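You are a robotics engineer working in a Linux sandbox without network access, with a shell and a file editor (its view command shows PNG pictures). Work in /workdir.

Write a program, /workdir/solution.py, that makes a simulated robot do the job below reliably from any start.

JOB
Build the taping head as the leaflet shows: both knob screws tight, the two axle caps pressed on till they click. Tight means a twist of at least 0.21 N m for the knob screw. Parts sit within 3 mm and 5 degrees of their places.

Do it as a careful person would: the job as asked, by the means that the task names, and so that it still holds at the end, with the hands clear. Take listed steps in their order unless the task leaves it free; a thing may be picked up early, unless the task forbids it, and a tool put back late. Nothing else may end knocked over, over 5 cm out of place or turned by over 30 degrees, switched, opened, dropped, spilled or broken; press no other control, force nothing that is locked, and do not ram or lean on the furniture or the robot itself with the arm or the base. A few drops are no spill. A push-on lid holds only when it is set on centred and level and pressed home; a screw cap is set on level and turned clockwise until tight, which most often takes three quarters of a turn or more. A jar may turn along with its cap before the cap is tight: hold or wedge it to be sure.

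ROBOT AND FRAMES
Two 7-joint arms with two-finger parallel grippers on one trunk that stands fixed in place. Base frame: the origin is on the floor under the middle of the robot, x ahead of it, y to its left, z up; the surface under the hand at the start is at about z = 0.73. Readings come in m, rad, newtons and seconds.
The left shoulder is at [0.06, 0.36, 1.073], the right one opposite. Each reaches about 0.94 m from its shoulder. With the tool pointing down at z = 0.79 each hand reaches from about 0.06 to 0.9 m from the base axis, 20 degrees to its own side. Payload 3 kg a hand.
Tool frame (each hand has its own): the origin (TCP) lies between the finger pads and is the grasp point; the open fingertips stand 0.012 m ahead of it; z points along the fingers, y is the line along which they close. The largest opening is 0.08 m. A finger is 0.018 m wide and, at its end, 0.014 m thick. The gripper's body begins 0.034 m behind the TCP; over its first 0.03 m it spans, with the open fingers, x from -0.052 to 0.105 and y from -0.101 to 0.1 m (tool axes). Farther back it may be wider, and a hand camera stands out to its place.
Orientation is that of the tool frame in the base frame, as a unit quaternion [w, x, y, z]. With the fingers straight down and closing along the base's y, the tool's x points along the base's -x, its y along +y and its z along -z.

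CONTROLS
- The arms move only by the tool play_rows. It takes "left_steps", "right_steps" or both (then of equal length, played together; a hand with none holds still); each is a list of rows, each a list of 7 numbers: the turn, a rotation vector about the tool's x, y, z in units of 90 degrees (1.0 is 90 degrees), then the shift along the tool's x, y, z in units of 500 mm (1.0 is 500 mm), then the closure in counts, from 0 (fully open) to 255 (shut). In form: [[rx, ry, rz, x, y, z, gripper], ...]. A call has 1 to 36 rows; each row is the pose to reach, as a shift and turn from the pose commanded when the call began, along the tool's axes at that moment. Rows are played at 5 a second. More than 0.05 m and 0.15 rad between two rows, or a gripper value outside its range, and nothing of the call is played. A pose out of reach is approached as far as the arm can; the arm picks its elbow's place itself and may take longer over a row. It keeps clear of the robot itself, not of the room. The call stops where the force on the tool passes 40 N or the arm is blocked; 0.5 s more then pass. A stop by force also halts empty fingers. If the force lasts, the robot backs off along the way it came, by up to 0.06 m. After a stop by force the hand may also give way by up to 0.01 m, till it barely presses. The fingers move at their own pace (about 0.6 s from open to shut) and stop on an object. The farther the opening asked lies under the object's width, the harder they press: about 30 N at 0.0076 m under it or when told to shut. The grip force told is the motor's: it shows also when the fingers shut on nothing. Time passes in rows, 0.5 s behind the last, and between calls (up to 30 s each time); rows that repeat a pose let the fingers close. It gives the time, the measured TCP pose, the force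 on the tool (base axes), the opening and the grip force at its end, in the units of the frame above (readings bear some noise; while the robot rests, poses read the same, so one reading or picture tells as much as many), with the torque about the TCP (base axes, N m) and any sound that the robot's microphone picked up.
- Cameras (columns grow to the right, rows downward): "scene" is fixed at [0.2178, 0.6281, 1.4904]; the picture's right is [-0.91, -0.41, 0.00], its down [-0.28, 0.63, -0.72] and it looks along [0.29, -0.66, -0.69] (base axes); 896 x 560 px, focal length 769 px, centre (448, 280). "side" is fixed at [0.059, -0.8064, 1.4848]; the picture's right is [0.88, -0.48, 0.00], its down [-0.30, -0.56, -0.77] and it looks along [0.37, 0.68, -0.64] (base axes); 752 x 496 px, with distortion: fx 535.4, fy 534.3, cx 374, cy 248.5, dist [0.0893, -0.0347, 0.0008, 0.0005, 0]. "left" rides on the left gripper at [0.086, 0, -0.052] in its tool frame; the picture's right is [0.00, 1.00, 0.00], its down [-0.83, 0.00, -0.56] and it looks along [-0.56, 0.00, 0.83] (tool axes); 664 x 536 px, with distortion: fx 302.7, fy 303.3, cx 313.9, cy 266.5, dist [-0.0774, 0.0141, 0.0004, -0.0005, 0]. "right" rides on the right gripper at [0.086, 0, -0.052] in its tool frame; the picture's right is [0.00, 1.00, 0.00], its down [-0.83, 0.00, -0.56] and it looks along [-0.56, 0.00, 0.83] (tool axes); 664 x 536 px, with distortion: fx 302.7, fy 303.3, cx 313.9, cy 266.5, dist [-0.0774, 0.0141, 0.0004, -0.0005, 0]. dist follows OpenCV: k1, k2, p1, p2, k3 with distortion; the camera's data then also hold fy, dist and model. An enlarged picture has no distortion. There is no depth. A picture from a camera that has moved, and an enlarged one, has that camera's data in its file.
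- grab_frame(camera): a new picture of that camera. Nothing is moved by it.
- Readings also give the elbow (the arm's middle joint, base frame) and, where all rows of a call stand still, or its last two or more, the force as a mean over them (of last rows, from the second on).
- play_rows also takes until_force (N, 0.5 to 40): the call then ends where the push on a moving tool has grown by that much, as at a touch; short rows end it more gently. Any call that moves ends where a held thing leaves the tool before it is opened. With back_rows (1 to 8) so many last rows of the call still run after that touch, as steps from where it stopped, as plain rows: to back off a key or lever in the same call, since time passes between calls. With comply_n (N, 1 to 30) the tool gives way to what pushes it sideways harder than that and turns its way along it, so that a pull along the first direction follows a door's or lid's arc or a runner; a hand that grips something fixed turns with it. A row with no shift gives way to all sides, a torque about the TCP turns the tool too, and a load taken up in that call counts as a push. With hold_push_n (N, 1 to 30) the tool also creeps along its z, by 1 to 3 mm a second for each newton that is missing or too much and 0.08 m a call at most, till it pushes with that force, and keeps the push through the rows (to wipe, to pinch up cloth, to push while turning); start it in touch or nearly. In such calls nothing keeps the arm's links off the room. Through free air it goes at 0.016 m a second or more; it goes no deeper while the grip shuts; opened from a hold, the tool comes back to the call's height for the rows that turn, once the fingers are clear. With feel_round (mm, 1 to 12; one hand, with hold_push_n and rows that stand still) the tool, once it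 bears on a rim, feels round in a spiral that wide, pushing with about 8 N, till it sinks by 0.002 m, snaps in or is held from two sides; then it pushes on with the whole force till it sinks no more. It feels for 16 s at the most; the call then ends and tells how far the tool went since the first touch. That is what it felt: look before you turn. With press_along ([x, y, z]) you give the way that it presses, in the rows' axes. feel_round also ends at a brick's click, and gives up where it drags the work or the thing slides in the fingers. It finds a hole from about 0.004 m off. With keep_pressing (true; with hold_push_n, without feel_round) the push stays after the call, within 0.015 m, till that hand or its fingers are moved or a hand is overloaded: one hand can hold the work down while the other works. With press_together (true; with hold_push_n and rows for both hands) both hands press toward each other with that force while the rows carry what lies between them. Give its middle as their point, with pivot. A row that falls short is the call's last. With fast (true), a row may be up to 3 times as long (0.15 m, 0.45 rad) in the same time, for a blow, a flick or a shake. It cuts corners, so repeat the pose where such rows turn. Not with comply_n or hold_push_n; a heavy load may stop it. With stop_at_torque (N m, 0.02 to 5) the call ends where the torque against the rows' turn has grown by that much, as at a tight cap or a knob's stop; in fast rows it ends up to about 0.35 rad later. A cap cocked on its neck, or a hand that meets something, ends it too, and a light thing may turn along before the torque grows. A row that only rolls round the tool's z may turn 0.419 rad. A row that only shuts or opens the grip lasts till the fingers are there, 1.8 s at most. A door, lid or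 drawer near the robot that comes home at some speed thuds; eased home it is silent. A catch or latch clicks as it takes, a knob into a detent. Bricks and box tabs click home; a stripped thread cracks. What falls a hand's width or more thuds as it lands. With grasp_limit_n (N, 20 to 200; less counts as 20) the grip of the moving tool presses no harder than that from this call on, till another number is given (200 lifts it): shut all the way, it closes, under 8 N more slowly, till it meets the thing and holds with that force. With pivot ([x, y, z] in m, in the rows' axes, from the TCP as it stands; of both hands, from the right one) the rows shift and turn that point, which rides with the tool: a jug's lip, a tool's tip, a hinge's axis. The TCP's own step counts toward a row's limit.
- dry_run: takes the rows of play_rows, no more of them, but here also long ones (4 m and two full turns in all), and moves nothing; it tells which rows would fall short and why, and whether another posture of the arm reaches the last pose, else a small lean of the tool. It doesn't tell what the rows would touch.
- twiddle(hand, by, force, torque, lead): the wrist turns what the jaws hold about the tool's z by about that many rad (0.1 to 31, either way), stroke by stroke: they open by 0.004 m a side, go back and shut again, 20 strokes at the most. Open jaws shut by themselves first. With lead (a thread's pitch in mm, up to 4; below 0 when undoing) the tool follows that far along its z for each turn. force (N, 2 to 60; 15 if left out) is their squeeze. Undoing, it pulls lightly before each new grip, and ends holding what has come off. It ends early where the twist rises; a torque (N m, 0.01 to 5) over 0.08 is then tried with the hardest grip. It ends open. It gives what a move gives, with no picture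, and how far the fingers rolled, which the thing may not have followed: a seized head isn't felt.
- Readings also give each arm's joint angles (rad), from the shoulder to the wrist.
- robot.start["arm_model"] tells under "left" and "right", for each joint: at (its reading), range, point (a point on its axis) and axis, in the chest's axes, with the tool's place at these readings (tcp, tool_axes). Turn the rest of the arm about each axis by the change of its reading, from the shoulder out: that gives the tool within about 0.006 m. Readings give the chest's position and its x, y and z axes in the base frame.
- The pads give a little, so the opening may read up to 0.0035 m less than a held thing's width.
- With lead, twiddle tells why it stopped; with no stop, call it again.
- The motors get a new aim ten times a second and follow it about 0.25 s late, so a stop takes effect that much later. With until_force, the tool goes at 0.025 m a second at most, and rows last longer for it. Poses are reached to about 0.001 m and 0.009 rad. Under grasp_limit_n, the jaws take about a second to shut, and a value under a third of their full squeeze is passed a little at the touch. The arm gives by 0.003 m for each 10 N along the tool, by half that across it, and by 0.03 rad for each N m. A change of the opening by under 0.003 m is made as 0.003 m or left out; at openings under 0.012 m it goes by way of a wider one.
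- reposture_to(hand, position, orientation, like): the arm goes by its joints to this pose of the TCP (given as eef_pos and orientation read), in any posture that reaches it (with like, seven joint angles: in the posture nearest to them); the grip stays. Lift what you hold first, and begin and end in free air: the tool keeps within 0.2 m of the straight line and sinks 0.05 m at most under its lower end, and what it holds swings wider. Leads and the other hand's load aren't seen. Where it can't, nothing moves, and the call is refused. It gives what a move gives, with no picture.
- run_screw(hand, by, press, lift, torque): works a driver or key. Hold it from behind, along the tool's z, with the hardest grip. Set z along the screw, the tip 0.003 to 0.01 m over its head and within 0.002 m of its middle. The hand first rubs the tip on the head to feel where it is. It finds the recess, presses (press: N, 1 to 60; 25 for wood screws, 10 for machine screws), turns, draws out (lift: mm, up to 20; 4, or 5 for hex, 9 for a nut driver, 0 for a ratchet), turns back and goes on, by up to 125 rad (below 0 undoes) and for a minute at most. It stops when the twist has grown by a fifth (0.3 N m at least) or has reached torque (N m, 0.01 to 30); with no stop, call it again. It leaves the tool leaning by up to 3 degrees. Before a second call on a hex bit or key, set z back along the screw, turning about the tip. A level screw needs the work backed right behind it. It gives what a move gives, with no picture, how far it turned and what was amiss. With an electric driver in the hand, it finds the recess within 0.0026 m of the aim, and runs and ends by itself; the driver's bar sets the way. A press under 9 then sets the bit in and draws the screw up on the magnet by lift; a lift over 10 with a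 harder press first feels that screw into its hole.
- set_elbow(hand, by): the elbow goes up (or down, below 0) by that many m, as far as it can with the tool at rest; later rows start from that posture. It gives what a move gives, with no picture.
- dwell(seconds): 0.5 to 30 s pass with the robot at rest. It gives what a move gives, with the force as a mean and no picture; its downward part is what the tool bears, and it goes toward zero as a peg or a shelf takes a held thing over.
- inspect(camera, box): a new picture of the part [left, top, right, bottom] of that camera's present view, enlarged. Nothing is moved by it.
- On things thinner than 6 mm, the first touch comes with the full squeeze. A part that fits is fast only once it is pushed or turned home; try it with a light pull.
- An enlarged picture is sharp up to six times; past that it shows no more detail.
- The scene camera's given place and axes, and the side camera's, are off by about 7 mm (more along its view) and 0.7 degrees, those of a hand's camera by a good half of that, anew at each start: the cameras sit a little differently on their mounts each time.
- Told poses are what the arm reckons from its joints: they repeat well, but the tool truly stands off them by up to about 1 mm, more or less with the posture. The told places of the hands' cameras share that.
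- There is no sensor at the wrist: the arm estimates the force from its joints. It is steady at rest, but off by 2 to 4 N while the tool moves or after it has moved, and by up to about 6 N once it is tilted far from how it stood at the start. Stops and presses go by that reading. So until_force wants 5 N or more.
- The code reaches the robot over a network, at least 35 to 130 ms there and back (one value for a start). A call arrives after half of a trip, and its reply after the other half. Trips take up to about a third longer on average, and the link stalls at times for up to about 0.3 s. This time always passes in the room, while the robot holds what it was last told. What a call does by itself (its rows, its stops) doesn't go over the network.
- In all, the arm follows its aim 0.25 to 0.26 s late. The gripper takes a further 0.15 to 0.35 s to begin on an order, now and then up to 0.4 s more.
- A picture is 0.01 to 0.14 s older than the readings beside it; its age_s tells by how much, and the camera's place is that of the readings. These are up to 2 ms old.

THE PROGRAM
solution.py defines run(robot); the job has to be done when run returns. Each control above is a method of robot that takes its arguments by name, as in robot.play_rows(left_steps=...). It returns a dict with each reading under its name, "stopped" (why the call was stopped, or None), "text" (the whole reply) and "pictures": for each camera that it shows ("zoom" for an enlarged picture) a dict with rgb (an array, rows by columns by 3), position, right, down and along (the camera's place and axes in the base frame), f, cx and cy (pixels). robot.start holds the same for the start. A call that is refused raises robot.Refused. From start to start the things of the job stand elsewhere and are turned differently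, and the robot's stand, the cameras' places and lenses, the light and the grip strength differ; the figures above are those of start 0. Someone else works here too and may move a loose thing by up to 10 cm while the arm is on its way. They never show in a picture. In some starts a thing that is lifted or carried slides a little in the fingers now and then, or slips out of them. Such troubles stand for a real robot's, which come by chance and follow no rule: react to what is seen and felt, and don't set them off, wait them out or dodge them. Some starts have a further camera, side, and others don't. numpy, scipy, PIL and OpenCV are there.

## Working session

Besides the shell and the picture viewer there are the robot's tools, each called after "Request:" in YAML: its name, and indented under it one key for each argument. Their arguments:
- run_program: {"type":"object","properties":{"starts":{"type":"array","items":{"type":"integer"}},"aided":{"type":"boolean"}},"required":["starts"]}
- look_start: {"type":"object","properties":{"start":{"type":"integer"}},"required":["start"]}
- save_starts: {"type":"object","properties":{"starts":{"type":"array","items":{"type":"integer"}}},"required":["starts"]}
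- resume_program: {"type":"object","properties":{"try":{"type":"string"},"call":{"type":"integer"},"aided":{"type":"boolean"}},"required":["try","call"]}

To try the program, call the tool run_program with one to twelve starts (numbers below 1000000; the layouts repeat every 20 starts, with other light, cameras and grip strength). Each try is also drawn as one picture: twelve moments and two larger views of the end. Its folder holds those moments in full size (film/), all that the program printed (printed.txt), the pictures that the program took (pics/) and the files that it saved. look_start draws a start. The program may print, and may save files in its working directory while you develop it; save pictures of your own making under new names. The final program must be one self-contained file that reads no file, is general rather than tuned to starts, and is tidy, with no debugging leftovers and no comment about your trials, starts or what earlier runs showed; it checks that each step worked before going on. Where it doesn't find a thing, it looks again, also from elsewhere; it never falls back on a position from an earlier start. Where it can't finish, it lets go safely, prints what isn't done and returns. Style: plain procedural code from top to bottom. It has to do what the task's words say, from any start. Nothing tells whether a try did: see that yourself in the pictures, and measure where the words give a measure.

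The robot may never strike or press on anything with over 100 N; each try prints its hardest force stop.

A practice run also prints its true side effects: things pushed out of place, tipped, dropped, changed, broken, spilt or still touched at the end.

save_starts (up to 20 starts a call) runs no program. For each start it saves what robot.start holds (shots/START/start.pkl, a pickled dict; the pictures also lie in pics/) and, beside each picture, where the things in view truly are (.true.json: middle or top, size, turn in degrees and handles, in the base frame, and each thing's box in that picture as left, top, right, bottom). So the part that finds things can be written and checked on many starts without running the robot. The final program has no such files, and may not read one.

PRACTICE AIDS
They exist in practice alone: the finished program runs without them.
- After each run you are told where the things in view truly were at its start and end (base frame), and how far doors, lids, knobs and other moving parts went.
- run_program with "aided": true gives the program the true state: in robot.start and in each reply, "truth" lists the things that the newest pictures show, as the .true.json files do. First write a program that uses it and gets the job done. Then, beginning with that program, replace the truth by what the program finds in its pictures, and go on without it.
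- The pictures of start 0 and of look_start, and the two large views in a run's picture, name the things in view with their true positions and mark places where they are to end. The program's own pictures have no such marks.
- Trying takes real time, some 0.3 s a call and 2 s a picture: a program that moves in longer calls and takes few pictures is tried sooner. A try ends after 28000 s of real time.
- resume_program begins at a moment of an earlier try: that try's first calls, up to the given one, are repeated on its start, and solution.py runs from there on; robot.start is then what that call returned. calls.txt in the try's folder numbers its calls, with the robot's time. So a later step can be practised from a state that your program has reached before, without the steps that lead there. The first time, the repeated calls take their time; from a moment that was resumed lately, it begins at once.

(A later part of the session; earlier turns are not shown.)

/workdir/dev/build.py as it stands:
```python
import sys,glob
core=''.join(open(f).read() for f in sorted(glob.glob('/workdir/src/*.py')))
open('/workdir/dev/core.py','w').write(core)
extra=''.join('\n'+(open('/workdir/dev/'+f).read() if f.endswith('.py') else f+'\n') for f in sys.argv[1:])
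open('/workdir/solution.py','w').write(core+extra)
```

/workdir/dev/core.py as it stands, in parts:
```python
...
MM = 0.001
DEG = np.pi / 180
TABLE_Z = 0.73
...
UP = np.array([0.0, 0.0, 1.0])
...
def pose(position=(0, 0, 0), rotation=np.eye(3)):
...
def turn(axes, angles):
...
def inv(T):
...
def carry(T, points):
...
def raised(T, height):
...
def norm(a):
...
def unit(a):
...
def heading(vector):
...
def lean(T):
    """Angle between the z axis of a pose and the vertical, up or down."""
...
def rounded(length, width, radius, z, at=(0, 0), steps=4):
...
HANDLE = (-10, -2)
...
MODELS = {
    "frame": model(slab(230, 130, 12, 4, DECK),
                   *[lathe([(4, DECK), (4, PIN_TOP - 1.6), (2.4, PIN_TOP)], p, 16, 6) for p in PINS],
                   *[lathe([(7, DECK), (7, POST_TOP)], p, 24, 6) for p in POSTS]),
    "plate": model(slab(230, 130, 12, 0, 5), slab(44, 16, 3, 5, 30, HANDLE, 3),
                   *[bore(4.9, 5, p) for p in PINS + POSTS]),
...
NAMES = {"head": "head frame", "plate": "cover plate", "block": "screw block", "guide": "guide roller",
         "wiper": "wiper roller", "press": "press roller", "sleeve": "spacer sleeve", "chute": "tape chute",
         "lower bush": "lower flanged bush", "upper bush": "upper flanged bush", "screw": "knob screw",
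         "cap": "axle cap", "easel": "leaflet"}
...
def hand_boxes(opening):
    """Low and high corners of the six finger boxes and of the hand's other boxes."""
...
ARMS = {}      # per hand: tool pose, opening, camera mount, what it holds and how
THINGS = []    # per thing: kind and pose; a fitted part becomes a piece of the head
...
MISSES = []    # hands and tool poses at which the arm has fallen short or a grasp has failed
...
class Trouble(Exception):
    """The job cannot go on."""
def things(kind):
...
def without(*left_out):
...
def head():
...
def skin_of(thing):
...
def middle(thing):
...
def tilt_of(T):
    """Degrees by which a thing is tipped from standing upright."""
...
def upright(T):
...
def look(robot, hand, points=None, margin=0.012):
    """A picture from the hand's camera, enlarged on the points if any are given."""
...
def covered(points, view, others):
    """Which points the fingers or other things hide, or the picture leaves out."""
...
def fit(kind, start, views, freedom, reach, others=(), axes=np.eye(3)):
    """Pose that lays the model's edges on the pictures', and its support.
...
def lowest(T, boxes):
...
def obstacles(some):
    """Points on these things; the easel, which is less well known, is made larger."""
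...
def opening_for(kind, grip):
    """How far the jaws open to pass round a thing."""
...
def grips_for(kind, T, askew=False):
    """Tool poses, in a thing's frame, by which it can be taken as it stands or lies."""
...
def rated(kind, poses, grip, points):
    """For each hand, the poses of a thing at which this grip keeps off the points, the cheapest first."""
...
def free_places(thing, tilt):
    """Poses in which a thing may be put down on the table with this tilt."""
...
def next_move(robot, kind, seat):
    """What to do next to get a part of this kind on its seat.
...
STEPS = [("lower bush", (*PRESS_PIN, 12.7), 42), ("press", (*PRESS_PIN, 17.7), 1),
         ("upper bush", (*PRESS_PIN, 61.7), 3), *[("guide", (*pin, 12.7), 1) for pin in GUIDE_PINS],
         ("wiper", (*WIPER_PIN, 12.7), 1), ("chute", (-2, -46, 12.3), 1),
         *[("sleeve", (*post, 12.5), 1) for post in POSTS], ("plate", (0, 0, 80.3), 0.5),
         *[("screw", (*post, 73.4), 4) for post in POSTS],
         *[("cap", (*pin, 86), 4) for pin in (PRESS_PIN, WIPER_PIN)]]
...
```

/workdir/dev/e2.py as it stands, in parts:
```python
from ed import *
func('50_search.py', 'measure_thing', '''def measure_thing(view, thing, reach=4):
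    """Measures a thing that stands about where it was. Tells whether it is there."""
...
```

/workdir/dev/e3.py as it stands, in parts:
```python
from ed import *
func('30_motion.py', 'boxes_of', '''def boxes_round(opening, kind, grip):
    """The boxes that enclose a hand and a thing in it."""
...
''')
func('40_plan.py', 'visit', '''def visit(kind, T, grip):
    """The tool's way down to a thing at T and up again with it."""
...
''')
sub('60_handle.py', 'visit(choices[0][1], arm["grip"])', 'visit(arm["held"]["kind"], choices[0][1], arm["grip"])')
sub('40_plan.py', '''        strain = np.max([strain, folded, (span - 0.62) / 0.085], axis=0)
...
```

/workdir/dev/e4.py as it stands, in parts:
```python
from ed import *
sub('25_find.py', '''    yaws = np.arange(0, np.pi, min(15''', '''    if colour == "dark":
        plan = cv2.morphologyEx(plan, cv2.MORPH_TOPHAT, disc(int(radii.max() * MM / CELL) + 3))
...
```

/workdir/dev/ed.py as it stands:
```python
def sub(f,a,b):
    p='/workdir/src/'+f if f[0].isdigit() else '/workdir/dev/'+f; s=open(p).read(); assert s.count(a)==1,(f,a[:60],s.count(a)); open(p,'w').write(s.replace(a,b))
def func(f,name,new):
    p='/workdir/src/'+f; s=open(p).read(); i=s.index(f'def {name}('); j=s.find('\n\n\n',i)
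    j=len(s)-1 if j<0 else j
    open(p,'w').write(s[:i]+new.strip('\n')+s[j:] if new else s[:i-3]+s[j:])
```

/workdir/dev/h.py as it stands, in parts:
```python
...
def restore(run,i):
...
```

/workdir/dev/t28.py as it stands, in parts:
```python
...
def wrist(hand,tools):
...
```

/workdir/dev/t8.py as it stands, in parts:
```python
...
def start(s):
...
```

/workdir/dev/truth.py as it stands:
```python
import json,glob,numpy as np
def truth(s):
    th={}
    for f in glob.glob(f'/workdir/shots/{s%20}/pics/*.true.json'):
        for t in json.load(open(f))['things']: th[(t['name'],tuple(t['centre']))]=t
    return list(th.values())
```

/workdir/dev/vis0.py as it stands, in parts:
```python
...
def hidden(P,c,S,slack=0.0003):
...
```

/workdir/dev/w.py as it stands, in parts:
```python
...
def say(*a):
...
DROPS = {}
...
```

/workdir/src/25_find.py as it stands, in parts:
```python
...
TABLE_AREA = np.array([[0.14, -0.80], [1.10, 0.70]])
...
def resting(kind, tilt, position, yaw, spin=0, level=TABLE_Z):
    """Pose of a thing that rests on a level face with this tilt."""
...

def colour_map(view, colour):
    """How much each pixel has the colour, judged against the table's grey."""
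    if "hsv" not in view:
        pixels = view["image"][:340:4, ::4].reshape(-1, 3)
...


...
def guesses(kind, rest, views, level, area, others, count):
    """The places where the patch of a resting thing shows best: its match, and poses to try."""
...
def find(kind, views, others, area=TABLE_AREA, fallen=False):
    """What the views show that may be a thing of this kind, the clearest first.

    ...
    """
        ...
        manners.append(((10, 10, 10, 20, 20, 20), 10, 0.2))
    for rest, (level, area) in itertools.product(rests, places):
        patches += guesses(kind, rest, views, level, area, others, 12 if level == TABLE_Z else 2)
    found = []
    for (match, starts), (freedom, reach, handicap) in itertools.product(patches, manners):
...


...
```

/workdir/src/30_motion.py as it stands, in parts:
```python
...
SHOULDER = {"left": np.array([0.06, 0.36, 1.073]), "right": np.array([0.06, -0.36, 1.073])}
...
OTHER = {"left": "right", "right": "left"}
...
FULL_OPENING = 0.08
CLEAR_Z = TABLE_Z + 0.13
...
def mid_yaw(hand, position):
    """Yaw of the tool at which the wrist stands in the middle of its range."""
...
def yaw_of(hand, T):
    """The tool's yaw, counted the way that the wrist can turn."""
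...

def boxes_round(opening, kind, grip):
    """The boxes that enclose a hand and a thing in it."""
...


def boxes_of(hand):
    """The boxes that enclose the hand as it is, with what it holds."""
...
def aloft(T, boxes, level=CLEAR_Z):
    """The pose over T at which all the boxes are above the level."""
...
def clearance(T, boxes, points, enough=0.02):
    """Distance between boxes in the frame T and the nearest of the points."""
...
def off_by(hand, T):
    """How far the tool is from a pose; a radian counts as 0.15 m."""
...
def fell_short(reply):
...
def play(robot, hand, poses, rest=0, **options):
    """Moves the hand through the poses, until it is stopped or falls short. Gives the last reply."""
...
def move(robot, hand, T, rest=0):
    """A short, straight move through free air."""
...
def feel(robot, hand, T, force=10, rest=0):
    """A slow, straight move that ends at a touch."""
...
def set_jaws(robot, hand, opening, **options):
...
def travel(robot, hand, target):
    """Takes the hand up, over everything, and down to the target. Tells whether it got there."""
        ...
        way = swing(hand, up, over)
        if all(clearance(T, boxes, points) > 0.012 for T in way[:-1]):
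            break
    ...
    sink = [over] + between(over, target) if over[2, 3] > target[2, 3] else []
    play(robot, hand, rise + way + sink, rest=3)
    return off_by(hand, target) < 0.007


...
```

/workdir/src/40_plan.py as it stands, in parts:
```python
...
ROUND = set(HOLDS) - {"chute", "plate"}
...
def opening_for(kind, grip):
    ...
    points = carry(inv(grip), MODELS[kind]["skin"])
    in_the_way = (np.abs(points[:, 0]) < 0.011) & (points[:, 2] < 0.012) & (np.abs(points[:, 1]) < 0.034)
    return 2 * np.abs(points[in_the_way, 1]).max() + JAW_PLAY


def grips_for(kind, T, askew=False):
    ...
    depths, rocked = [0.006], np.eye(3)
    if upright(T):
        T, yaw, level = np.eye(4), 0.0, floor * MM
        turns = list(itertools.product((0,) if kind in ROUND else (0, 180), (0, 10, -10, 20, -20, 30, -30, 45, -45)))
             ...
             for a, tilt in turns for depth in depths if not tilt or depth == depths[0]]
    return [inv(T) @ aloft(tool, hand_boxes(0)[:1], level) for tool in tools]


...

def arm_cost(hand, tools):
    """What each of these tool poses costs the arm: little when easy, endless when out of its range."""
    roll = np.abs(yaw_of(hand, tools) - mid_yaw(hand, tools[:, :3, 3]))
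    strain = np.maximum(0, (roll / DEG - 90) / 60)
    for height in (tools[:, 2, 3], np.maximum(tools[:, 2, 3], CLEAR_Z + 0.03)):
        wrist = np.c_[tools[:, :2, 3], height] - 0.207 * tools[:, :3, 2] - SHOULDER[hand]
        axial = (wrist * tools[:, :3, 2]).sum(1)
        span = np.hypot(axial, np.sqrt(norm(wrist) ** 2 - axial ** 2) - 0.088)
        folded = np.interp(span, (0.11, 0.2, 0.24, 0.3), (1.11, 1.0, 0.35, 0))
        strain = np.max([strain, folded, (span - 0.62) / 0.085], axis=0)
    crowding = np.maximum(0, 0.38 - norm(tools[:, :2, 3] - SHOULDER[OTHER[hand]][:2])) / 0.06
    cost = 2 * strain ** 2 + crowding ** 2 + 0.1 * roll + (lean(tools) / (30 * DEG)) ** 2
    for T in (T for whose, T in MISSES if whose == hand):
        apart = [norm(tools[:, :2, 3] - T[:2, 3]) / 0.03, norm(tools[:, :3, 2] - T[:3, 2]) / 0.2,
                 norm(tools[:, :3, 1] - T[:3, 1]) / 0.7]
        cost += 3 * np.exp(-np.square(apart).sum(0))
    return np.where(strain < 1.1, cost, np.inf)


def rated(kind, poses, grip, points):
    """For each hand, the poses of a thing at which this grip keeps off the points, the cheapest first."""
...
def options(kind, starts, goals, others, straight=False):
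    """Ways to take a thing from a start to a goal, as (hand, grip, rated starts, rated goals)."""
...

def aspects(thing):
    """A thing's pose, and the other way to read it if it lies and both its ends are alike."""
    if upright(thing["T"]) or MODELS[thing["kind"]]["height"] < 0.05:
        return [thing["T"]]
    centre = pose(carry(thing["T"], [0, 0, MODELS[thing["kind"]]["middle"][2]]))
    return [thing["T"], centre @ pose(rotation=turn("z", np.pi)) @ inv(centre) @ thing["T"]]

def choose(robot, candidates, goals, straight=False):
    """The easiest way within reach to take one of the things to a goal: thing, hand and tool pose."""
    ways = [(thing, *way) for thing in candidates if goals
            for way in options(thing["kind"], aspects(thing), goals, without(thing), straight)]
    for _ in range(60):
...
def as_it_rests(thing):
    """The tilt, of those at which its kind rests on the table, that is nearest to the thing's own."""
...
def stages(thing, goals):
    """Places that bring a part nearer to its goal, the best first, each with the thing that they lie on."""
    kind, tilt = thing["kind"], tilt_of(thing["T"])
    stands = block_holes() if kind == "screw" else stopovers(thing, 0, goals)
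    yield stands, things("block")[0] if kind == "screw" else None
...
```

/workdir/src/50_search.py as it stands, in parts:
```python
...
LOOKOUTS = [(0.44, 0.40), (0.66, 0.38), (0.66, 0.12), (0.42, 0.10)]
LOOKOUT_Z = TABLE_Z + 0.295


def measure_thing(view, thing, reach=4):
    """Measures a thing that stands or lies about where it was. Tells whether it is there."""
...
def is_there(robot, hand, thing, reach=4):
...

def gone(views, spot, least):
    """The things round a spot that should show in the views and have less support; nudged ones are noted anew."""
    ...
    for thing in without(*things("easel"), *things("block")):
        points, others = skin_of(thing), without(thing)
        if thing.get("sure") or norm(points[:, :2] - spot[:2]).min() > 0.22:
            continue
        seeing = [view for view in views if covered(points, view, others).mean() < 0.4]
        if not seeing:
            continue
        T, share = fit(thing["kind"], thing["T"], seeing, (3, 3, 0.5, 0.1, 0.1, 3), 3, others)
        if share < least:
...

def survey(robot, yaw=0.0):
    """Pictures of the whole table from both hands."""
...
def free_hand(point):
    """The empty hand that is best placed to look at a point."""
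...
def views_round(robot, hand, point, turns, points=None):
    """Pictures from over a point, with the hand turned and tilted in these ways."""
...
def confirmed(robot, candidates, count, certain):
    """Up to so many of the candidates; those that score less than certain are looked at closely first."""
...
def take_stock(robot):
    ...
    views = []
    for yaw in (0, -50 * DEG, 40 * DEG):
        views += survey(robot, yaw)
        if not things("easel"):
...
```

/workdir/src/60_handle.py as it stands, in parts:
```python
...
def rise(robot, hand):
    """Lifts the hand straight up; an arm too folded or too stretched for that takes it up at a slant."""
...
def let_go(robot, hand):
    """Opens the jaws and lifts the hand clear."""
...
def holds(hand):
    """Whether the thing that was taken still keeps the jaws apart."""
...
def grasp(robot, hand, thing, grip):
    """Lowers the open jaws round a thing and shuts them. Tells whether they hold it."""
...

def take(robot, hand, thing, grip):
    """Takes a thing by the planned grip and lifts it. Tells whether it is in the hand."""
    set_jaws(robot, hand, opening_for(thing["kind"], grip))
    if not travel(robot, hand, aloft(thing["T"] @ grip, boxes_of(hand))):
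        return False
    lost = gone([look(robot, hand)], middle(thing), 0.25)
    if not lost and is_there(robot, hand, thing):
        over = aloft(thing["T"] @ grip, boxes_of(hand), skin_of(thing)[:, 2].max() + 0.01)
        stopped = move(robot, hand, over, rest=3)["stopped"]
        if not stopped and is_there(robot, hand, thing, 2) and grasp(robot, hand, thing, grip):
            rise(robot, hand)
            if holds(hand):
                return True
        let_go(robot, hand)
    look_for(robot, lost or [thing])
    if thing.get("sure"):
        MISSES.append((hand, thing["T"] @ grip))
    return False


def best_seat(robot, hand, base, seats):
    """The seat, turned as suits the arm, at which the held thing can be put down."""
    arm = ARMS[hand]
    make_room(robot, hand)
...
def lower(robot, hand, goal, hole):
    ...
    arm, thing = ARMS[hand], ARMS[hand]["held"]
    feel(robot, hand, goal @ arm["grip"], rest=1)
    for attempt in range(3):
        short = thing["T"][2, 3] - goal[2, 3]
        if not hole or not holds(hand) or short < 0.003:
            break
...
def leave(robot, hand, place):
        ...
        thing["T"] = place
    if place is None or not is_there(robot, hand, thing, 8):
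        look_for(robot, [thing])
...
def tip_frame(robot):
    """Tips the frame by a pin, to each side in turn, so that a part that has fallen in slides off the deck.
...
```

```bash
cd /workdir/dev && cat > t32.py <<'E'
from h import *
restore('025_start118',99)
t=things('cap')[0]; kind='cap'
pts=obstacles(without(t))
for tilt in (99,90):
    places=free_places(t,tilt); tipped=free_places(t,25)
    print(len(places),len(tipped))
    for g in grips_for(kind,places[0]):
        if g[2,2]>-0.3: continue
        a=rated(kind,places,g,pts); b=rated(kind,tipped,g,pts); tool=tipped[0]@g; bx=hand_boxes(opening_for(kind,g))
        print(g[:3,3],g[:3,2],g[:3,1],{h:len(v) for h,v in a.items()},{h:len(v) for h,v in b.items()},'low',lowest(tool,bx[:6]).round(4),lowest(tool,bx[6:]).round(4),lean(tool)/DEG)
E
python t32.py; grep -E "next_move|truly|FORCED" ../runs/025_start118/log.txt | tail -22 | cut -c1-170
```

```text
108 108
[-0.008  0.     0.01 ] [ 0.899  0.    -0.438] [0. 1. 0.] {'left': 62, 'right': 41} {'left': 0, 'right': 0} low 0.7314 0.7149 39.0
[-0.008  0.     0.011] [ 0.809  0.    -0.588] [0. 1. 0.] {'left': 59, 'right': 37} {'left': 0, 'right': 0} low 0.7322 0.7358 28.999999999999996
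[-0.008  0.     0.011] [ 0.809  0.    -0.588] [ 0. -1. -0.] {'left': 0, 'right': 0} {'left': 61, 'right': 44} low 0.7322 0.7581 28.99999999999997
[-0.008  0.     0.01 ] [ 0.899  0.    -0.438] [ 0. -1. -0.] {'left': 0, 'right': 0} {'left': 61, 'right': 39} low 0.7314 0.7457 38.99999999999998
108 108
[-0.008  0.     0.011] [ 0.906  0.    -0.423] [0. 1. 0.] {'left': 62, 'right': 48} {'left': 0, 'right': 0} low 0.7316 0.7131 39.99999999999999
[-0.008  0.     0.011] [ 0.819  0.    -0.574] [0. 1. 0.] {'left': 62, 'right': 41} {'left': 0, 'right': 0} low 0.7326 0.7342 29.99999999999998
[-0.008  0.     0.012] [ 0.707  0.    -0.707] [0. 1. 0.] {'left': 59, 'right': 37} {'left': 60, 'right': 49} low 0.7338 0.7554 19.999999999999993
[-0.008  0.     0.012] [ 0.707  0.    -0.707] [-0. -1. -0.] {'left': 0, 'right': 0} {'left': 63, 'right': 50} low 0.7338 0.7695 19.999999999999954
[-0.008  0.     0.011] [ 0.819  0.    -0.574] [-0. -1. -0.] {'left': 0, 'right': 0} {'left': 62, 'right': 43} low 0.7326 0.7574 29.999999999999954
[-0.008  0.     0.011] [ 0.906  0.    -0.423] [-0. -1. -0.] {'left': 59, 'right': 47} {'left': 60, 'right': 38} low 0.7316 0.7447 39.99999999999997
[353 503s] FORCED DROP chute
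[365 522s]     truly [([0.562, 0.272, 0.759], 90)]
[370 530s] < next_move = (chute@[0.563 0.273 0.759], left, [0.5538 0.2919 0.7635]y-65t35.0, ([0.6202 0.5663 0.73  ]y0t0.0, [0.6202 0.5663 0.73  ]y30t0.0, [0.6202 0.5663 0
[394 562s] < next_move = (chute@[0.359 0.305 0.763], left, [0.3589 0.3052 0.7873]y-60t0.0, ([0.5297 0.0616 0.7441]y-183t0.0), head@[0.526 0.016 0.78 ]) cpu0.0
[421 596s] < next_move = (sleeve@[0.498 0.222 0.764], left, [0.4977 0.2224 0.7891]y-65t0.0, ([0.6257 0.0592 0.7445]y-183t0.1), head@[0.526 0.016 0.781]) cpu0.8
[448 629s] < next_move = (sleeve@[0.655 0.217 0.764], left, [0.6554 0.2171 0.7891]y-10t0.0, ([ 0.4258 -0.0283  0.7442]y-183t0.0), head@[0.526 0.015 0.78 ]) cpu0.4
[475 663s] < next_move = (plate@[ 0.406 -0.249  0.745], left, [ 0.4041 -0.249   0.7506]y-88t0.1, ([0.5254 0.016  0.8119]y-183t0.1), head@[0.525 0.016 0.781]) cpu0.0
[508 711s] < next_move = (screw@[ 0.677 -0.196  0.74 ], right, [ 0.6685 -0.2019  0.7501]y38t15.0, ([ 0.5666 -0.2717  0.748 ]y-270t0.0, [ 0.5664 -0.2077  0.748 ]y-270t0.0)
[534 743s] < next_move = (screw@[ 0.567 -0.208  0.765], right, [ 0.5666 -0.2078  0.7808]y60t0.0, ([0.6254 0.059  0.8081]y-183t0.2), head@[0.525 0.016 0.788]) cpu0.0
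[564 909s] < next_move = (screw@[ 0.513 -0.129  0.74 ], right, [ 0.5218 -0.1362  0.7497]y-40t25.0, ([ 0.5661 -0.2723  0.7478]y-270t0.0, [ 0.566  -0.2083  0.7478]y-270t0.0
[590 942s] < next_move = (screw@[ 0.567 -0.271  0.766], right, [ 0.567  -0.2711  0.7812]y52t0.1, ([ 0.4263 -0.0289  0.807 ]y-183t0.2), head@[0.527 0.014 0.787]) cpu0.0
[620 1110s] < next_move = (cap@[ 0.345 -0.083  0.738], right, [ 0.3448 -0.0835  0.7444]y86t0.0, ([0.4819 0.007  0.8199]y-183t0.2), head@[0.526 0.015 0.787]) cpu0.7
[632 1128s] FORCED DROP cap
[643 1144s]     truly [([0.461, -0.01, 0.824], 180), ([0.721, -0.136, 0.738], 0)]
[648 1153s] < next_move = (cap@[ 0.723 -0.136  0.738], right, [ 0.7229 -0.1355  0.7445]y22t0.0, ([0.4819 0.007  0.8199]y-183t0.2), head@[0.526 0.015 0.787]) cpu0.9
[666 1179s]      truly [([0.461, -0.01, 0.824], 180), ([0.712, -0.204, 0.738], 0)]
[671 1186s] < next_move = (cap@[ 0.714 -0.203  0.738], right, [ 0.714  -0.2032  0.7445]y61t0.0, ([0.4819 0.007  0.8199]y-183t0.2), head@[0.526 0.015 0.787]) cpu0.8
[699 1214s] < next_move = (cap@[ 0.462 -0.01   0.823], right, [ 0.4594 -0.013   0.832 ]y49t45.0, ([0.6125 0.5663 0.742 ]y0t75.0, [0.6135 0.5624 0.742 ]y30t75.0, [0.6164 0
[719 1246s]      truly [([0.461, -0.01, 0.824], 180), ([0.481, 0.007, 0.825], 0)]
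[727 1267s] < next_move = (cap@[ 0.462 -0.01   0.823], right, [ 0.4591 -0.0129  0.8319]y45t45.0, ([0.6125 0.5663 0.742 ]y0t75.0, [0.6135 0.5624 0.742 ]y30t75.0, [0.6164 0
[750 1308s]       truly [([0.462, -0.011, 0.824], 180), ([0.481, 0.007, 0.825], 0)]
[758 1329s] < next_move = (cap@[ 0.463 -0.01   0.823], right, [ 0.4606 -0.0135  0.8319]y51t45.0, ([0.6125 0.5663 0.742 ]y0t75.0, [0.6135 0.5624 0.742 ]y30t75.0, [0.6164 0
```

```bash
cd /workdir && tac runs/025_start120/log.txt | sed '/===== step/q' | tac | cut -c1-200 | tail -22; tac runs/025_start119/log.txt | sed '/===== step/q' | tac | grep -E "FORCED|look_for|truly|next_move" | cut -c1-200 | head
```

```text
[592 888s]   fit measure_thing cap share 0.12 n81 d[-1.6  0.9 -0. ] r[ 0.4 -0.  -3.7]
[592 888s]     MULTI 0.12 d[-2.1  0.9 -0.1]
[595 893s]   fit measure_thing cap share 0.41 n79 d[-1.3 -0.2 -0. ] r[0. 0. 0.]
[595 893s]     MULTI 0.41 d[-1.3 -0.2 -0. ]
[598 897s]   fit measure_thing cap share 0.08 n79 d[-1.6  0.8 -0. ] r[-0. -0.  0.]
[598 897s]     MULTI 0.10 d[ 3.6  0.6 -0. ]
[601 902s]   fit measure_thing cap share 0.35 n82 d[-1.3 -0.5  0. ] r[-0.   0.1  2.5]
[601 902s]     MULTI 0.37 d[-1.6 -0.5  0. ]
[604 906s]   fit measure_thing cap share 0.14 n78 d[ 0.8 -3.4  0. ] r[ 0.4 -0.  -4.3]
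[604 906s]     MULTI 0.15 d[ 0.8 -7.6  0.1]
[604 906s]  < confirmed = () cpu1.1
[604 906s]  > tip_frame 
[609 915s]   play_rows {'until_force': 10} |  | F [-0.5, -0.3, 3.2] M [0.13, 0.04, 0.15] gap 0.0197 z 0.8242
[615 927s]   fit measure_thing head share 0.84 n1351 d[ 0.5 -0.7 -0.1] r[ 0.1 -0.   0.3]
[615 927s]  < tip_frame = True cpu0.3
[643 962s]  find plate []
[643 962s]     truly [([0.44, -0.221, 0.786], 21)]
[643 962s]  < confirmed = () cpu0.0
[643 962s]  find cap ['[ 0.584 -0.485  0.738] 0.71/1.08 t0', '[ 0.584 -0.484  0.738] 0.54/0.91 t180', '[ 0.584 -0.486  0.736] 0.65/0.83 t175', '[ 0.584 -0.485  0.739] 0.64/0.81 t6']
[643 962s]     truly [([0.512, -0.185, 0.738], 0), ([0.583, -0.485, 0.738], 0)]
[643 962s]  < confirmed = () cpu0.0
[645 978s] end
[419 563s] < next_move = (sleeve@[0.304 0.319 0.764], left, [0.3062 0.3184 0.7887]y-21t20.0, ([ 0.5038 -0.1513  0.7444]y-90t0.1), head@[ 0.456 -0.053  0.781]) cpu0.4
[431 583s] FORCED DROP sleeve
[433 585s] > look_for  (sleeve@[ 0.443 -0.01   0.902])
[442 597s]     truly [([0.409, 0.044, 0.777], 0), ([0.173, -0.093, 0.057], 90)]
[469 633s]     truly [([0.409, 0.044, 0.777], 0), ([0.173, -0.093, 0.057], 90)]
[514 703s]     truly [([0.411, 0.045, 0.777], 0), ([0.173, -0.093, 0.057], 90)]
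[565 781s]     truly [([0.413, 0.044, 0.777], 0), ([0.173, -0.093, 0.057], 90)]
```

View /workdir/runs/025_start120/film.png

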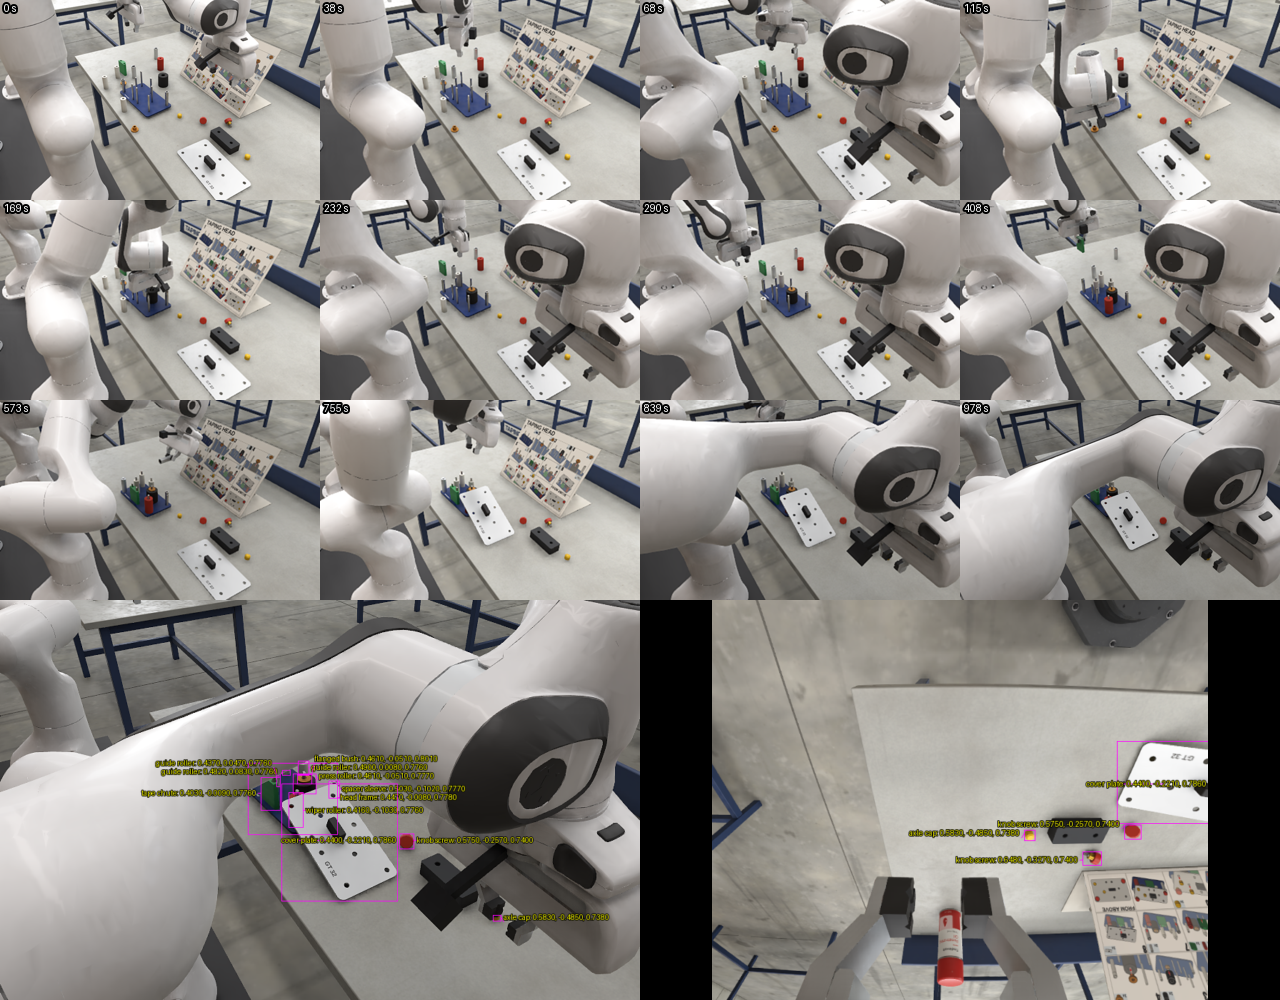

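```bash
cd /workdir/dev && cat > e6.py <<'E'
from ed import *
# both ends alike
func('40_plan.py','aspects','''
def aspects(thing):
    """A thing's pose, and the other way to read it if it lies and both its ends are alike."""
    T, height = thing["T"], MODELS[thing["kind"]]["height"]
    return [T] if upright(T) or height < 0.05 else [T, T @ pose(height * UP, turn("y", np.pi))]
''')
sub('40_plan.py','''    ways = [(thing, *way) for thing in candidates if goals
            for way in options(thing["kind"], aspects(thing), goals, without(thing), straight)]''',
'''    ways = [(thing, *way) for thing in candidates if goals for T in aspects(thing)
            for way in options(thing["kind"], [T], goals, without(thing), straight)]''')
# grips
sub('40_plan.py','''(points[:, 2] < 0.012) & (np.abs(points[:, 1]) < 0.034)''','''(points[:, 2] < 0.0115)''')
sub('40_plan.py','''    if upright(T):
        T, yaw, level''','''    if upright(T) or kind == "plate":
        T, yaw, level''')
sub('40_plan.py','''    return [inv(T) @ aloft(tool, hand_boxes(0)[:1], level) for tool in tools]''',
'''    grips = [inv(T) @ aloft(tool, hand_boxes(FULL_OPENING)[[0, 3]], level) for tool in tools]
    return [grip for grip in grips if opening_for(kind, grip) < FULL_OPENING]''')
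func('40_plan.py','arm_cost','''
def arm_cost(hand, tools):
    """What each of these tool poses costs the arm: little when easy, endless when it is out of the question."""
    roll = np.abs(yaw_of(hand, tools) - mid_yaw(hand, tools[:, :3, 3]))
    strain = np.maximum(0, (roll / DEG - 90) / 60)
    lifted = tools.copy()
    lifted[:, 2, 3] = np.maximum(tools[:, 2, 3], CLEAR_Z + 0.03)
    for span in (norm(wrist(hand, T) - SHOULDER[hand]) for T in (tools, lifted)):
        folded = np.interp(span, (0.11, 0.2, 0.24, 0.3), (1.11, 1.0, 0.35, 0))
        strain = np.max([strain, folded, (span - 0.62) / 0.085], axis=0)
    strain = np.maximum(strain, 1.1 - forearm_room(hand, tools) / 0.025)
    crowding = np.maximum(0, 0.38 - norm(tools[:, :2, 3] - SHOULDER[OTHER[hand]][:2])) / 0.06
    misses = np.zeros(len(tools))
    for T in (T for whose, T in MISSES if whose == hand):
        apart = [norm(tools[:, :2, 3] - T[:2, 3]) / 0.03, norm(tools[:, :3, 2] - T[:3, 2]) / 0.2,
                 norm(tools[:, :3, 1] - T[:3, 1]) / 0.7]
        misses += np.exp(-np.square(apart).sum(0))
    cost = 2 * strain ** 2 + crowding ** 2 + 0.1 * roll + (lean(tools) / (30 * DEG)) ** 2 + 3 * misses
    return np.where((strain < 1.1) & (misses < 1.7), cost, np.inf)
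''')
sub('30_motion.py','''def boxes_round(''','''def wrist(hand, T):
    """Where the forearm ends with the tool at T: behind the tool, and off its axis toward the shoulder."""
    axis = T[..., :3, 2]
    out = T[..., :3, 3] - 0.207 * axis - SHOULDER[hand]
    return SHOULDER[hand] + out - 0.088 * unit(out - (out * axis).sum(-1, keepdims=True) * axis)


def forearm_room(hand, T):
    """How far the wrist and the forearm stay from the easel, the only thing that is tall enough to meet them."""
    end, room = wrist(hand, T), np.inf
    for easel, (back, girth) in itertools.product(things("easel"), ((0, 0.14), (0.15, 0.08))):
        point = carry(inv(easel["T"]), end + back * unit(SHOULDER[hand] - end))
        room = np.minimum(room, norm(np.maximum(np.abs(point) - [0.147, 0.206, 0.012], 0)) - girth)
    return room


def boxes_round(''')
sub('30_motion.py','''        if all(clearance(T, boxes, points) > 0.012 for T in way[:-1]):''','''        if all(clearance(T, boxes, points) > 0.012 and forearm_room(hand, T) > 0 for T in way[:-1]):''')
sub('30_motion.py','''    play(robot, hand, rise + way + sink, rest=3)
    return''','''    if play(robot, hand, rise + way + sink, rest=3)["stopped"] and off_by(hand, target) > 0.007:
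        MISSES.append((hand, target))
        move(robot, hand, raised(ARMS[hand]["tool"], 0.03))
    return''')
sub('40_plan.py','''    kind, tilt = thing["kind"], tilt_of(thing["T"])
    stands''','''    kind, tilt = thing["kind"], as_it_rests(thing)
    stands''')
# taking
func('60_handle.py','take','''
def take(robot, hand, thing, grip):
    """Takes a thing by the planned grip and lifts it. Tells whether it is in the hand."""
    tool = thing["T"] @ grip
    set_jaws(robot, hand, opening_for(thing["kind"], grip))
    if not travel(robot, hand, aloft(tool, boxes_of(hand))):
        MISSES.append((hand, tool))
        return False
    lost = gone([look(robot, hand)], middle(thing), 0.25)
    if not lost and is_there(robot, hand, thing):
        over = aloft(thing["T"] @ grip, boxes_of(hand), skin_of(thing)[:, 2].max() + 0.01)
        stopped = move(robot, hand, over, rest=3)["stopped"]
        view = look(robot, hand, skin_of(thing))
        if not stopped and (measure_thing(view, thing, 2) or not shows(view, thing)) and grasp(robot, hand, thing, grip):
            rise(robot, hand)
            if holds(hand):
                return True
        let_go(robot, hand)
    look_for(robot, lost or [thing])
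    if thing.get("sure") and not lost:
        MISSES.append((hand, tool))
    return False
''')
sub('60_handle.py','''    feel(robot, hand, goal @ arm["grip"], rest=1)
    for attempt in range(3):''','''    out_of_reach = fell_short(feel(robot, hand, goal @ arm["grip"], rest=1))
    for attempt in range(3):''')
sub('60_handle.py','''if not hole or not holds(hand) or short < 0.003:''','''if not hole or not holds(hand) or out_of_reach or short < 0.003:''')
sub('60_handle.py','''    if place is None or not is_there(robot, hand, thing, 8):''','''    if place is None or abs(tilt_of(place) - as_it_rests(thing)) > 3 or not is_there(robot, hand, thing, 8):''')
# searching
sub('50_search.py','''def gone(''','''def shows(view, thing):
    """Whether most of a thing ought to be seen in a view."""
    return covered(skin_of(thing), view, without(thing)).mean() < 0.4


def gone(''')
sub('50_search.py','''        points, others = skin_of(thing), without(thing)
        if thing.get("sure") or norm(points[:, :2] - spot[:2]).min() > 0.22:
            continue
        seeing = [view for view in views if covered(points, view, others).mean() < 0.4]
        if not seeing:
            continue
        T, share = fit(thing["kind"], thing["T"], seeing, (3, 3, 0.5, 0.1, 0.1, 3), 3, others)''','''        if thing.get("sure") or norm(skin_of(thing)[:, :2] - spot[:2]).min() > 0.22:
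            continue
        seeing = [view for view in views if shows(view, thing)]
        if not seeing:
            continue
        T, share = fit(thing["kind"], thing["T"], seeing, (3, 3, 0.5, 0.1, 0.1, 3), 3, without(thing))''')
func('50_search.py','look_for','''
def trace(robot, thing, views, area):
    """Finds a lost thing in the views; where it does not show, they are added to from all over the table."""
    for yaw in (*SURVEY_YAWS, None):
        for found in confirmed(robot, find(thing["kind"], views, THINGS, area, True) if views else [], 1, np.inf):
            thing.update(sure=norm(middle(found) - middle(thing)) < 0.005, T=found["T"])
            return
        if yaw and thing["kind"] != "plate" and tip_frame(robot):
            views.clear()
        if yaw is not None:
            views += survey(robot, yaw)
            area = TABLE_AREA
    raise Trouble(f"the {NAMES[thing['kind']]} was not found again")


def look_for(robot, lost):
    """Finds things again, and any that they have knocked rather than only hidden."""
    spot = middle(lost[0])
    THINGS[:] = without(*lost)
    views = list(views_round(robot, free_hand(spot), spot, [(100, 5), (0, 5), (-100, 5)]))
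    knocked = gone(views, spot, 0.5)
    THINGS[:] = without(*knocked)
    for k, thing in enumerate(lost + knocked):
        if k < len(lost) or any(shows(view, thing) for view in views):
            trace(robot, thing, views, spot[:2] + [[-0.24], [0.24]] if len(views) <= 3 else TABLE_AREA)
        THINGS.append(thing)
''')
sub('50_search.py','''LOOKOUT_Z = TABLE_Z + 0.295''','''LOOKOUT_Z = TABLE_Z + 0.295
SURVEY_YAWS = (0, -50 * DEG, 40 * DEG)''')
sub('50_search.py','''    for yaw in (0, -50 * DEG, 40 * DEG):
        views += survey''','''    for yaw in SURVEY_YAWS:
        views += survey''')
sub('50_search.py','def survey(robot, yaw=0.0):','def survey(robot, yaw):')
# leaning plate
sub('25_find.py','''def colour_map(''','''def leaning_plate(tilt, spin):
    """How the plate rests with one edge on the table and the other on something else."""
    handle = carry(resting("plate", tilt, (0, 0), 0, spin, 0), rounded(44, 16, 3, 30, HANDLE) * MM) / MM
    return tilt, spin, "black", handle, 2


LEANING_PLATE = [leaning_plate(tilt, spin) for tilts, spins in (((12, 24), (0, 180)), ((16, 32, 48), (90, -90)))
                 for tilt in tilts for spin in spins]


def colour_map(''')
sub('25_find.py','''    for rest, (level, area) in itertools.product(rests, places):
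        patches += guesses(kind, rest, views, level, area, others, 12 if level == TABLE_Z else 2)
''','''        for rest in LEANING_PLATE if kind == "plate" else []:
            patches += guesses(kind, rest, views, TABLE_Z, area, others, 2)
    for rest, (level, area) in itertools.product(rests, places):
        patches += guesses(kind, rest, views, level, area, others, 12 if level == TABLE_Z else 2)
''')
E
python e6.py && python build.py && cat t27.py t17.py; ls ../runs/025_start120/find*
```

```text
from t17 import *
for f in sys.argv[1:]:
    kind,views,a,truth=loadfind(f'/workdir/runs/{f}.pkl'); t0=time.time()
    print(f,kind,[(t['centre'],t['tilt']) for t in truth if kind.split()[-1] in t['name']])
    r=find(kind,views,*a)
    print('   ',[f"{middle(t).round(3)} t{tilt_of(t['T']):.0f}:{t['share']:.2f}/{t['score']:.2f}" for t in r[:4]],round(time.time()-t0))
from h import *
def loadfind(f):
    kind,views,a,arms,MODELS['head'],truth=pickle.load(open(f,'rb')); ARMS.clear(); ARMS.update(arms); THINGS[:]=a[0]
    return kind,views,a,truth
if __name__=='__main__':
    kind,views,a,truth=loadfind(sys.argv[1]); p=np.array(eval(sys.argv[2])); ims=[]
    for v in views:
        u=project(v,p).astype(int); im=np.clip(v['image'][:,:,::-1],0,255).astype(np.uint8)
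        ims.append(cv2.resize(cv2.getRectSubPix(im,(140,140),tuple(map(float,u))),None,fx=3,fy=3,interpolation=cv2.INTER_CUBIC))
    sheet(ims,3)
../runs/025_start120/find172.pkl
../runs/025_start120/find362.pkl
../runs/025_start120/find387.pkl
../runs/025_start120/find447.pkl
../runs/025_start120/find453.pkl
../runs/025_start120/find517.pkl
../runs/025_start120/find529.pkl
../runs/025_start120/find580.pkl
../runs/025_start120/find643.pkl
```

```bash
cd /workdir/dev && python t27.py 025_start120/find447; for a in "025_start114 chute 7" "025_start118 cap 14" "025_start124 press 1" "025_start115 screw 12" "025_start123 guide 5" "025_start113 sleeve 9" "025_start122 lower\ bush 0"; do eval set -- $a; cat > t33.py <<'E'
from h import *
core.in_reach=lambda *a:True; core.make_room=lambda *a:None; core.is_parked=lambda *a:0; core.tip_frame=lambda *a:False
run,kind,step=sys.argv[1:4]
restore(run,99)
k,place,stop=STEPS[int(step)]; out=[]; t0=time.time()
for i in range(6):
    try: t,h,tool,goals,host=next_move(None,k,raised(pose(np.array(place)*MM),stop*MM))
    except Trouble: out.append('NO WAY'); break
    grip=inv(t['T'])@tool; c,g=rated(t['kind'],goals,grip,obstacles(without(t)))[h][0]
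    out.append(f"{t['kind']} {h} lean{lean(tool)/DEG:.0f} yaw{heading(tool[:2,1])/DEG-90:.0f} skew{grip[2,1]:.2f} -> {g[:3,3]} t{tilt_of(g):.0f}")
    if host is head(): break
    t['T']=g if host else resting(t['kind'],as_it_rests({'kind':t['kind'],'T':g}),g[:3,3],0) if abs(tilt_of(g)-as_it_rests({'kind':t['kind'],'T':g}))>3 else g
print(run,*out,round(time.time()-t0),sep=' | ')
E
python t33.py "$1" "$2" "$3"; done
```

```text
025_start120/find447 plate [([0.442, -0.201, 0.795], 26)]
    ['[ 0.442 -0.201  0.794] t26:0.75/1.13', '[ 0.442 -0.201  0.794] t26:0.75/1.08', '[ 0.442 -0.2    0.791] t24:0.51/1.08', '[ 0.242 -0.056  0.758] t7:0.32/0.71'] 12
025_start114 | chute left lean45 yaw-144 skew-0.00 -> [ 0.496 -0.152  0.743] t0 | 0
025_start118 | cap right lean0 yaw59 skew0.00 -> [ 0.36  -0.146  0.739] t90 | cap left lean35 yaw-90 skew-0.00 -> [0.436 0.057 0.82 ] t0 | 2
025_start124 | sleeve left lean0 yaw-2 skew0.00 -> [0.51  0.388 0.73 ] t0 | press right lean0 yaw84 skew-0.00 -> [ 0.635 -0.578  0.754] t90 | press right lean45 yaw30 skew0.00 -> [0.582 0.001 0.749] t0 | 5
025_start115 | screw right lean15 yaw45 skew-0.00 -> [ 0.532 -0.53   0.733] t66 | screw right lean35 yaw30 skew0.00 -> [ 0.465 -0.258  0.748] t0 | screw right lean0 yaw60 skew-0.00 -> [ 0.294 -0.016  0.807] t0 | 2
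025_start123 | NO WAY | 2
025_start113 | sleeve right lean25 yaw14 skew-0.00 -> [ 0.593 -0.561  0.741] t90 | sleeve right lean45 yaw30 skew0.00 -> [ 0.641 -0.023  0.744] t0 | 3
025_start122 | lower bush left lean0 yaw-95 skew-0.00 -> [ 0.413 -0.124  0.785] t0 | 0
```

```bash
cd /workdir/dev && cat > e7.py <<'E'
from ed import *
sub('40_plan.py','''    return [T] if upright(T) or height < 0.05 else [T, T @ pose(height * UP, turn("y", np.pi))]''',
'''    flip = pose(height * UP, turn("x" if thing["kind"] in ROUND else "y", np.pi))
    return [T] if upright(T) or height < 0.05 else [T, T @ flip]''')
E
python e7.py && python build.py; python t33.py 025_start123 guide 5;  python t33.py 025_start113 sleeve 9; python t33.py 025_start124 press 1; python t33.py 025_start116 guide 5; (python t8.py 21,22,23,24,25,26,27,28,29,30 > a.txt &  python t8.py 31,32,33,34,35,36,37,38,39,40 > b.txt; wait); cat a.txt b.txt | cut -c1-400
```

```text
025_start123 | guide right lean0 yaw-199 skew-0.00 -> [ 0.652 -0.539  0.742] t90 | guide right lean45 yaw30 skew0.00 -> [ 0.523 -0.135  0.73 ] t0 | guide right lean0 yaw50 skew0.00 -> [0.644 0.007 0.744] t0 | 4
025_start113 | sleeve right lean15 yaw14 skew-0.00 -> [0.363 0.01  0.741] t90 | sleeve right lean45 yaw90 skew0.00 -> [ 0.641 -0.023  0.744] t0 | 3
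025_start124 | sleeve left lean0 yaw-2 skew0.00 -> [0.51  0.388 0.73 ] t0 | press right lean0 yaw84 skew-0.00 -> [ 0.635 -0.578  0.754] t90 | press right lean45 yaw30 skew0.00 -> [0.582 0.001 0.749] t0 | 5
025_start116 | NO WAY | 2
21 screw l 2.3+5.8 t0/66; cap r 2.0+0.9 t20/20 6s
22 chute l 1.8+1.0 t0/0; plate r 2.3+0.4 t0/0; screw r 0.9+0.0 t0/0->[ 0.589 -0.607]; screw r 1.5+4.3 t20/20 skew40->[ 0.611 -0.585] 8s
23 guide l 0.0+0.0 t0/0->[0.523 0.311]; chute l 2.1+1.0 t0/0; screw l 1.4+0.7 t25/25->[0.515 0.225]; screw r 5.6+5.2 t20/20 skew52->[ 0.603 -0.625] 10s
24  6s
25 upper bush r 1.2+1.8 t10/10 6s
26 plate r 2.3+0.4 t0/0; screw r 4.4+2.7 t25/40; cap r 2.4+0.9 t20/20 6s
27 sleeve l 0.3+0.1 t10/10->[ 0.409 -0.155] 9s
28 wiper l 0.4+2.6 t10/10; chute l 0.1+0.2 t10/10->[0.397 0.185]; cap r 4.0+1.1 t20/20 7s
29 chute r 0.0+3.3 t0/0 6s
30  6s
31 lower bush r 1.7+1.1 t20/20; screw r 2.8+1.9 t20/20 skew14->[ 0.463 -0.56 ] 6s
32 screw r 2.9+5.8 t0/66 6s
33 chute l 0.0+0.1 t0/0->[0.585 0.311] 7s
34 screw l 1.2+3.2 t20/20 skew27->[0.39  0.218]; cap r 1.9+1.5 t30/30 7s
35 upper bush l 2.0+1.8 t10/10; guide l 2.4+0.6 t0/0; plate r 1.7+0.9 t20/20 6s
36 screw r 0.6+1.9 t20/20 skew14->[ 0.421 -0.612] 7s
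37 chute r 2.2+0.7 t0/0; screw r 3.2+2.7 t25/41; cap r 3.4+0.9 t20/20 6s
38 screw l 1.6+1.9 t20/20 skew14->[0.563 0.652] 7s
39 chute l 0.4+0.2 t10/10->[0.422 0.153]; screw r 2.2+3.7 t15/50; CAP!! 7s
40 upper bush l 1.4+1.8 t10/10; screw r 0.3+2.7 t0/0 skew27->[ 0.322 -0.66 ] 7s
```

```bash
cd /workdir/dev && cat >> w.py <<'E'
RANDOM_DROPS = 0
_su2 = set_up
def set_up(robot):
    if RANDOM_DROPS:
        g = np.random.default_rng(int(robot.start["pictures"]["left"]["rgb"].sum()) % 100000)
        steps = set(g.choice(15, RANDOM_DROPS, replace=False).tolist()) | ({10} if g.random() < 0.5 else set())
        for i in steps: DROPS[i] = float(round(g.uniform(0.2, 0.9), 2)) if g.random() < 0.55 or i == 10 else (float(g.choice([0, 0, 15, -15])), round(g.uniform(0.03, 0.13), 3))
        say("DROPS", DROPS)
    _su2(robot)
E
python build.py w.py 'MAX_CALLS=1700; RANDOM_DROPS=4'
```

```text
(no output)
```

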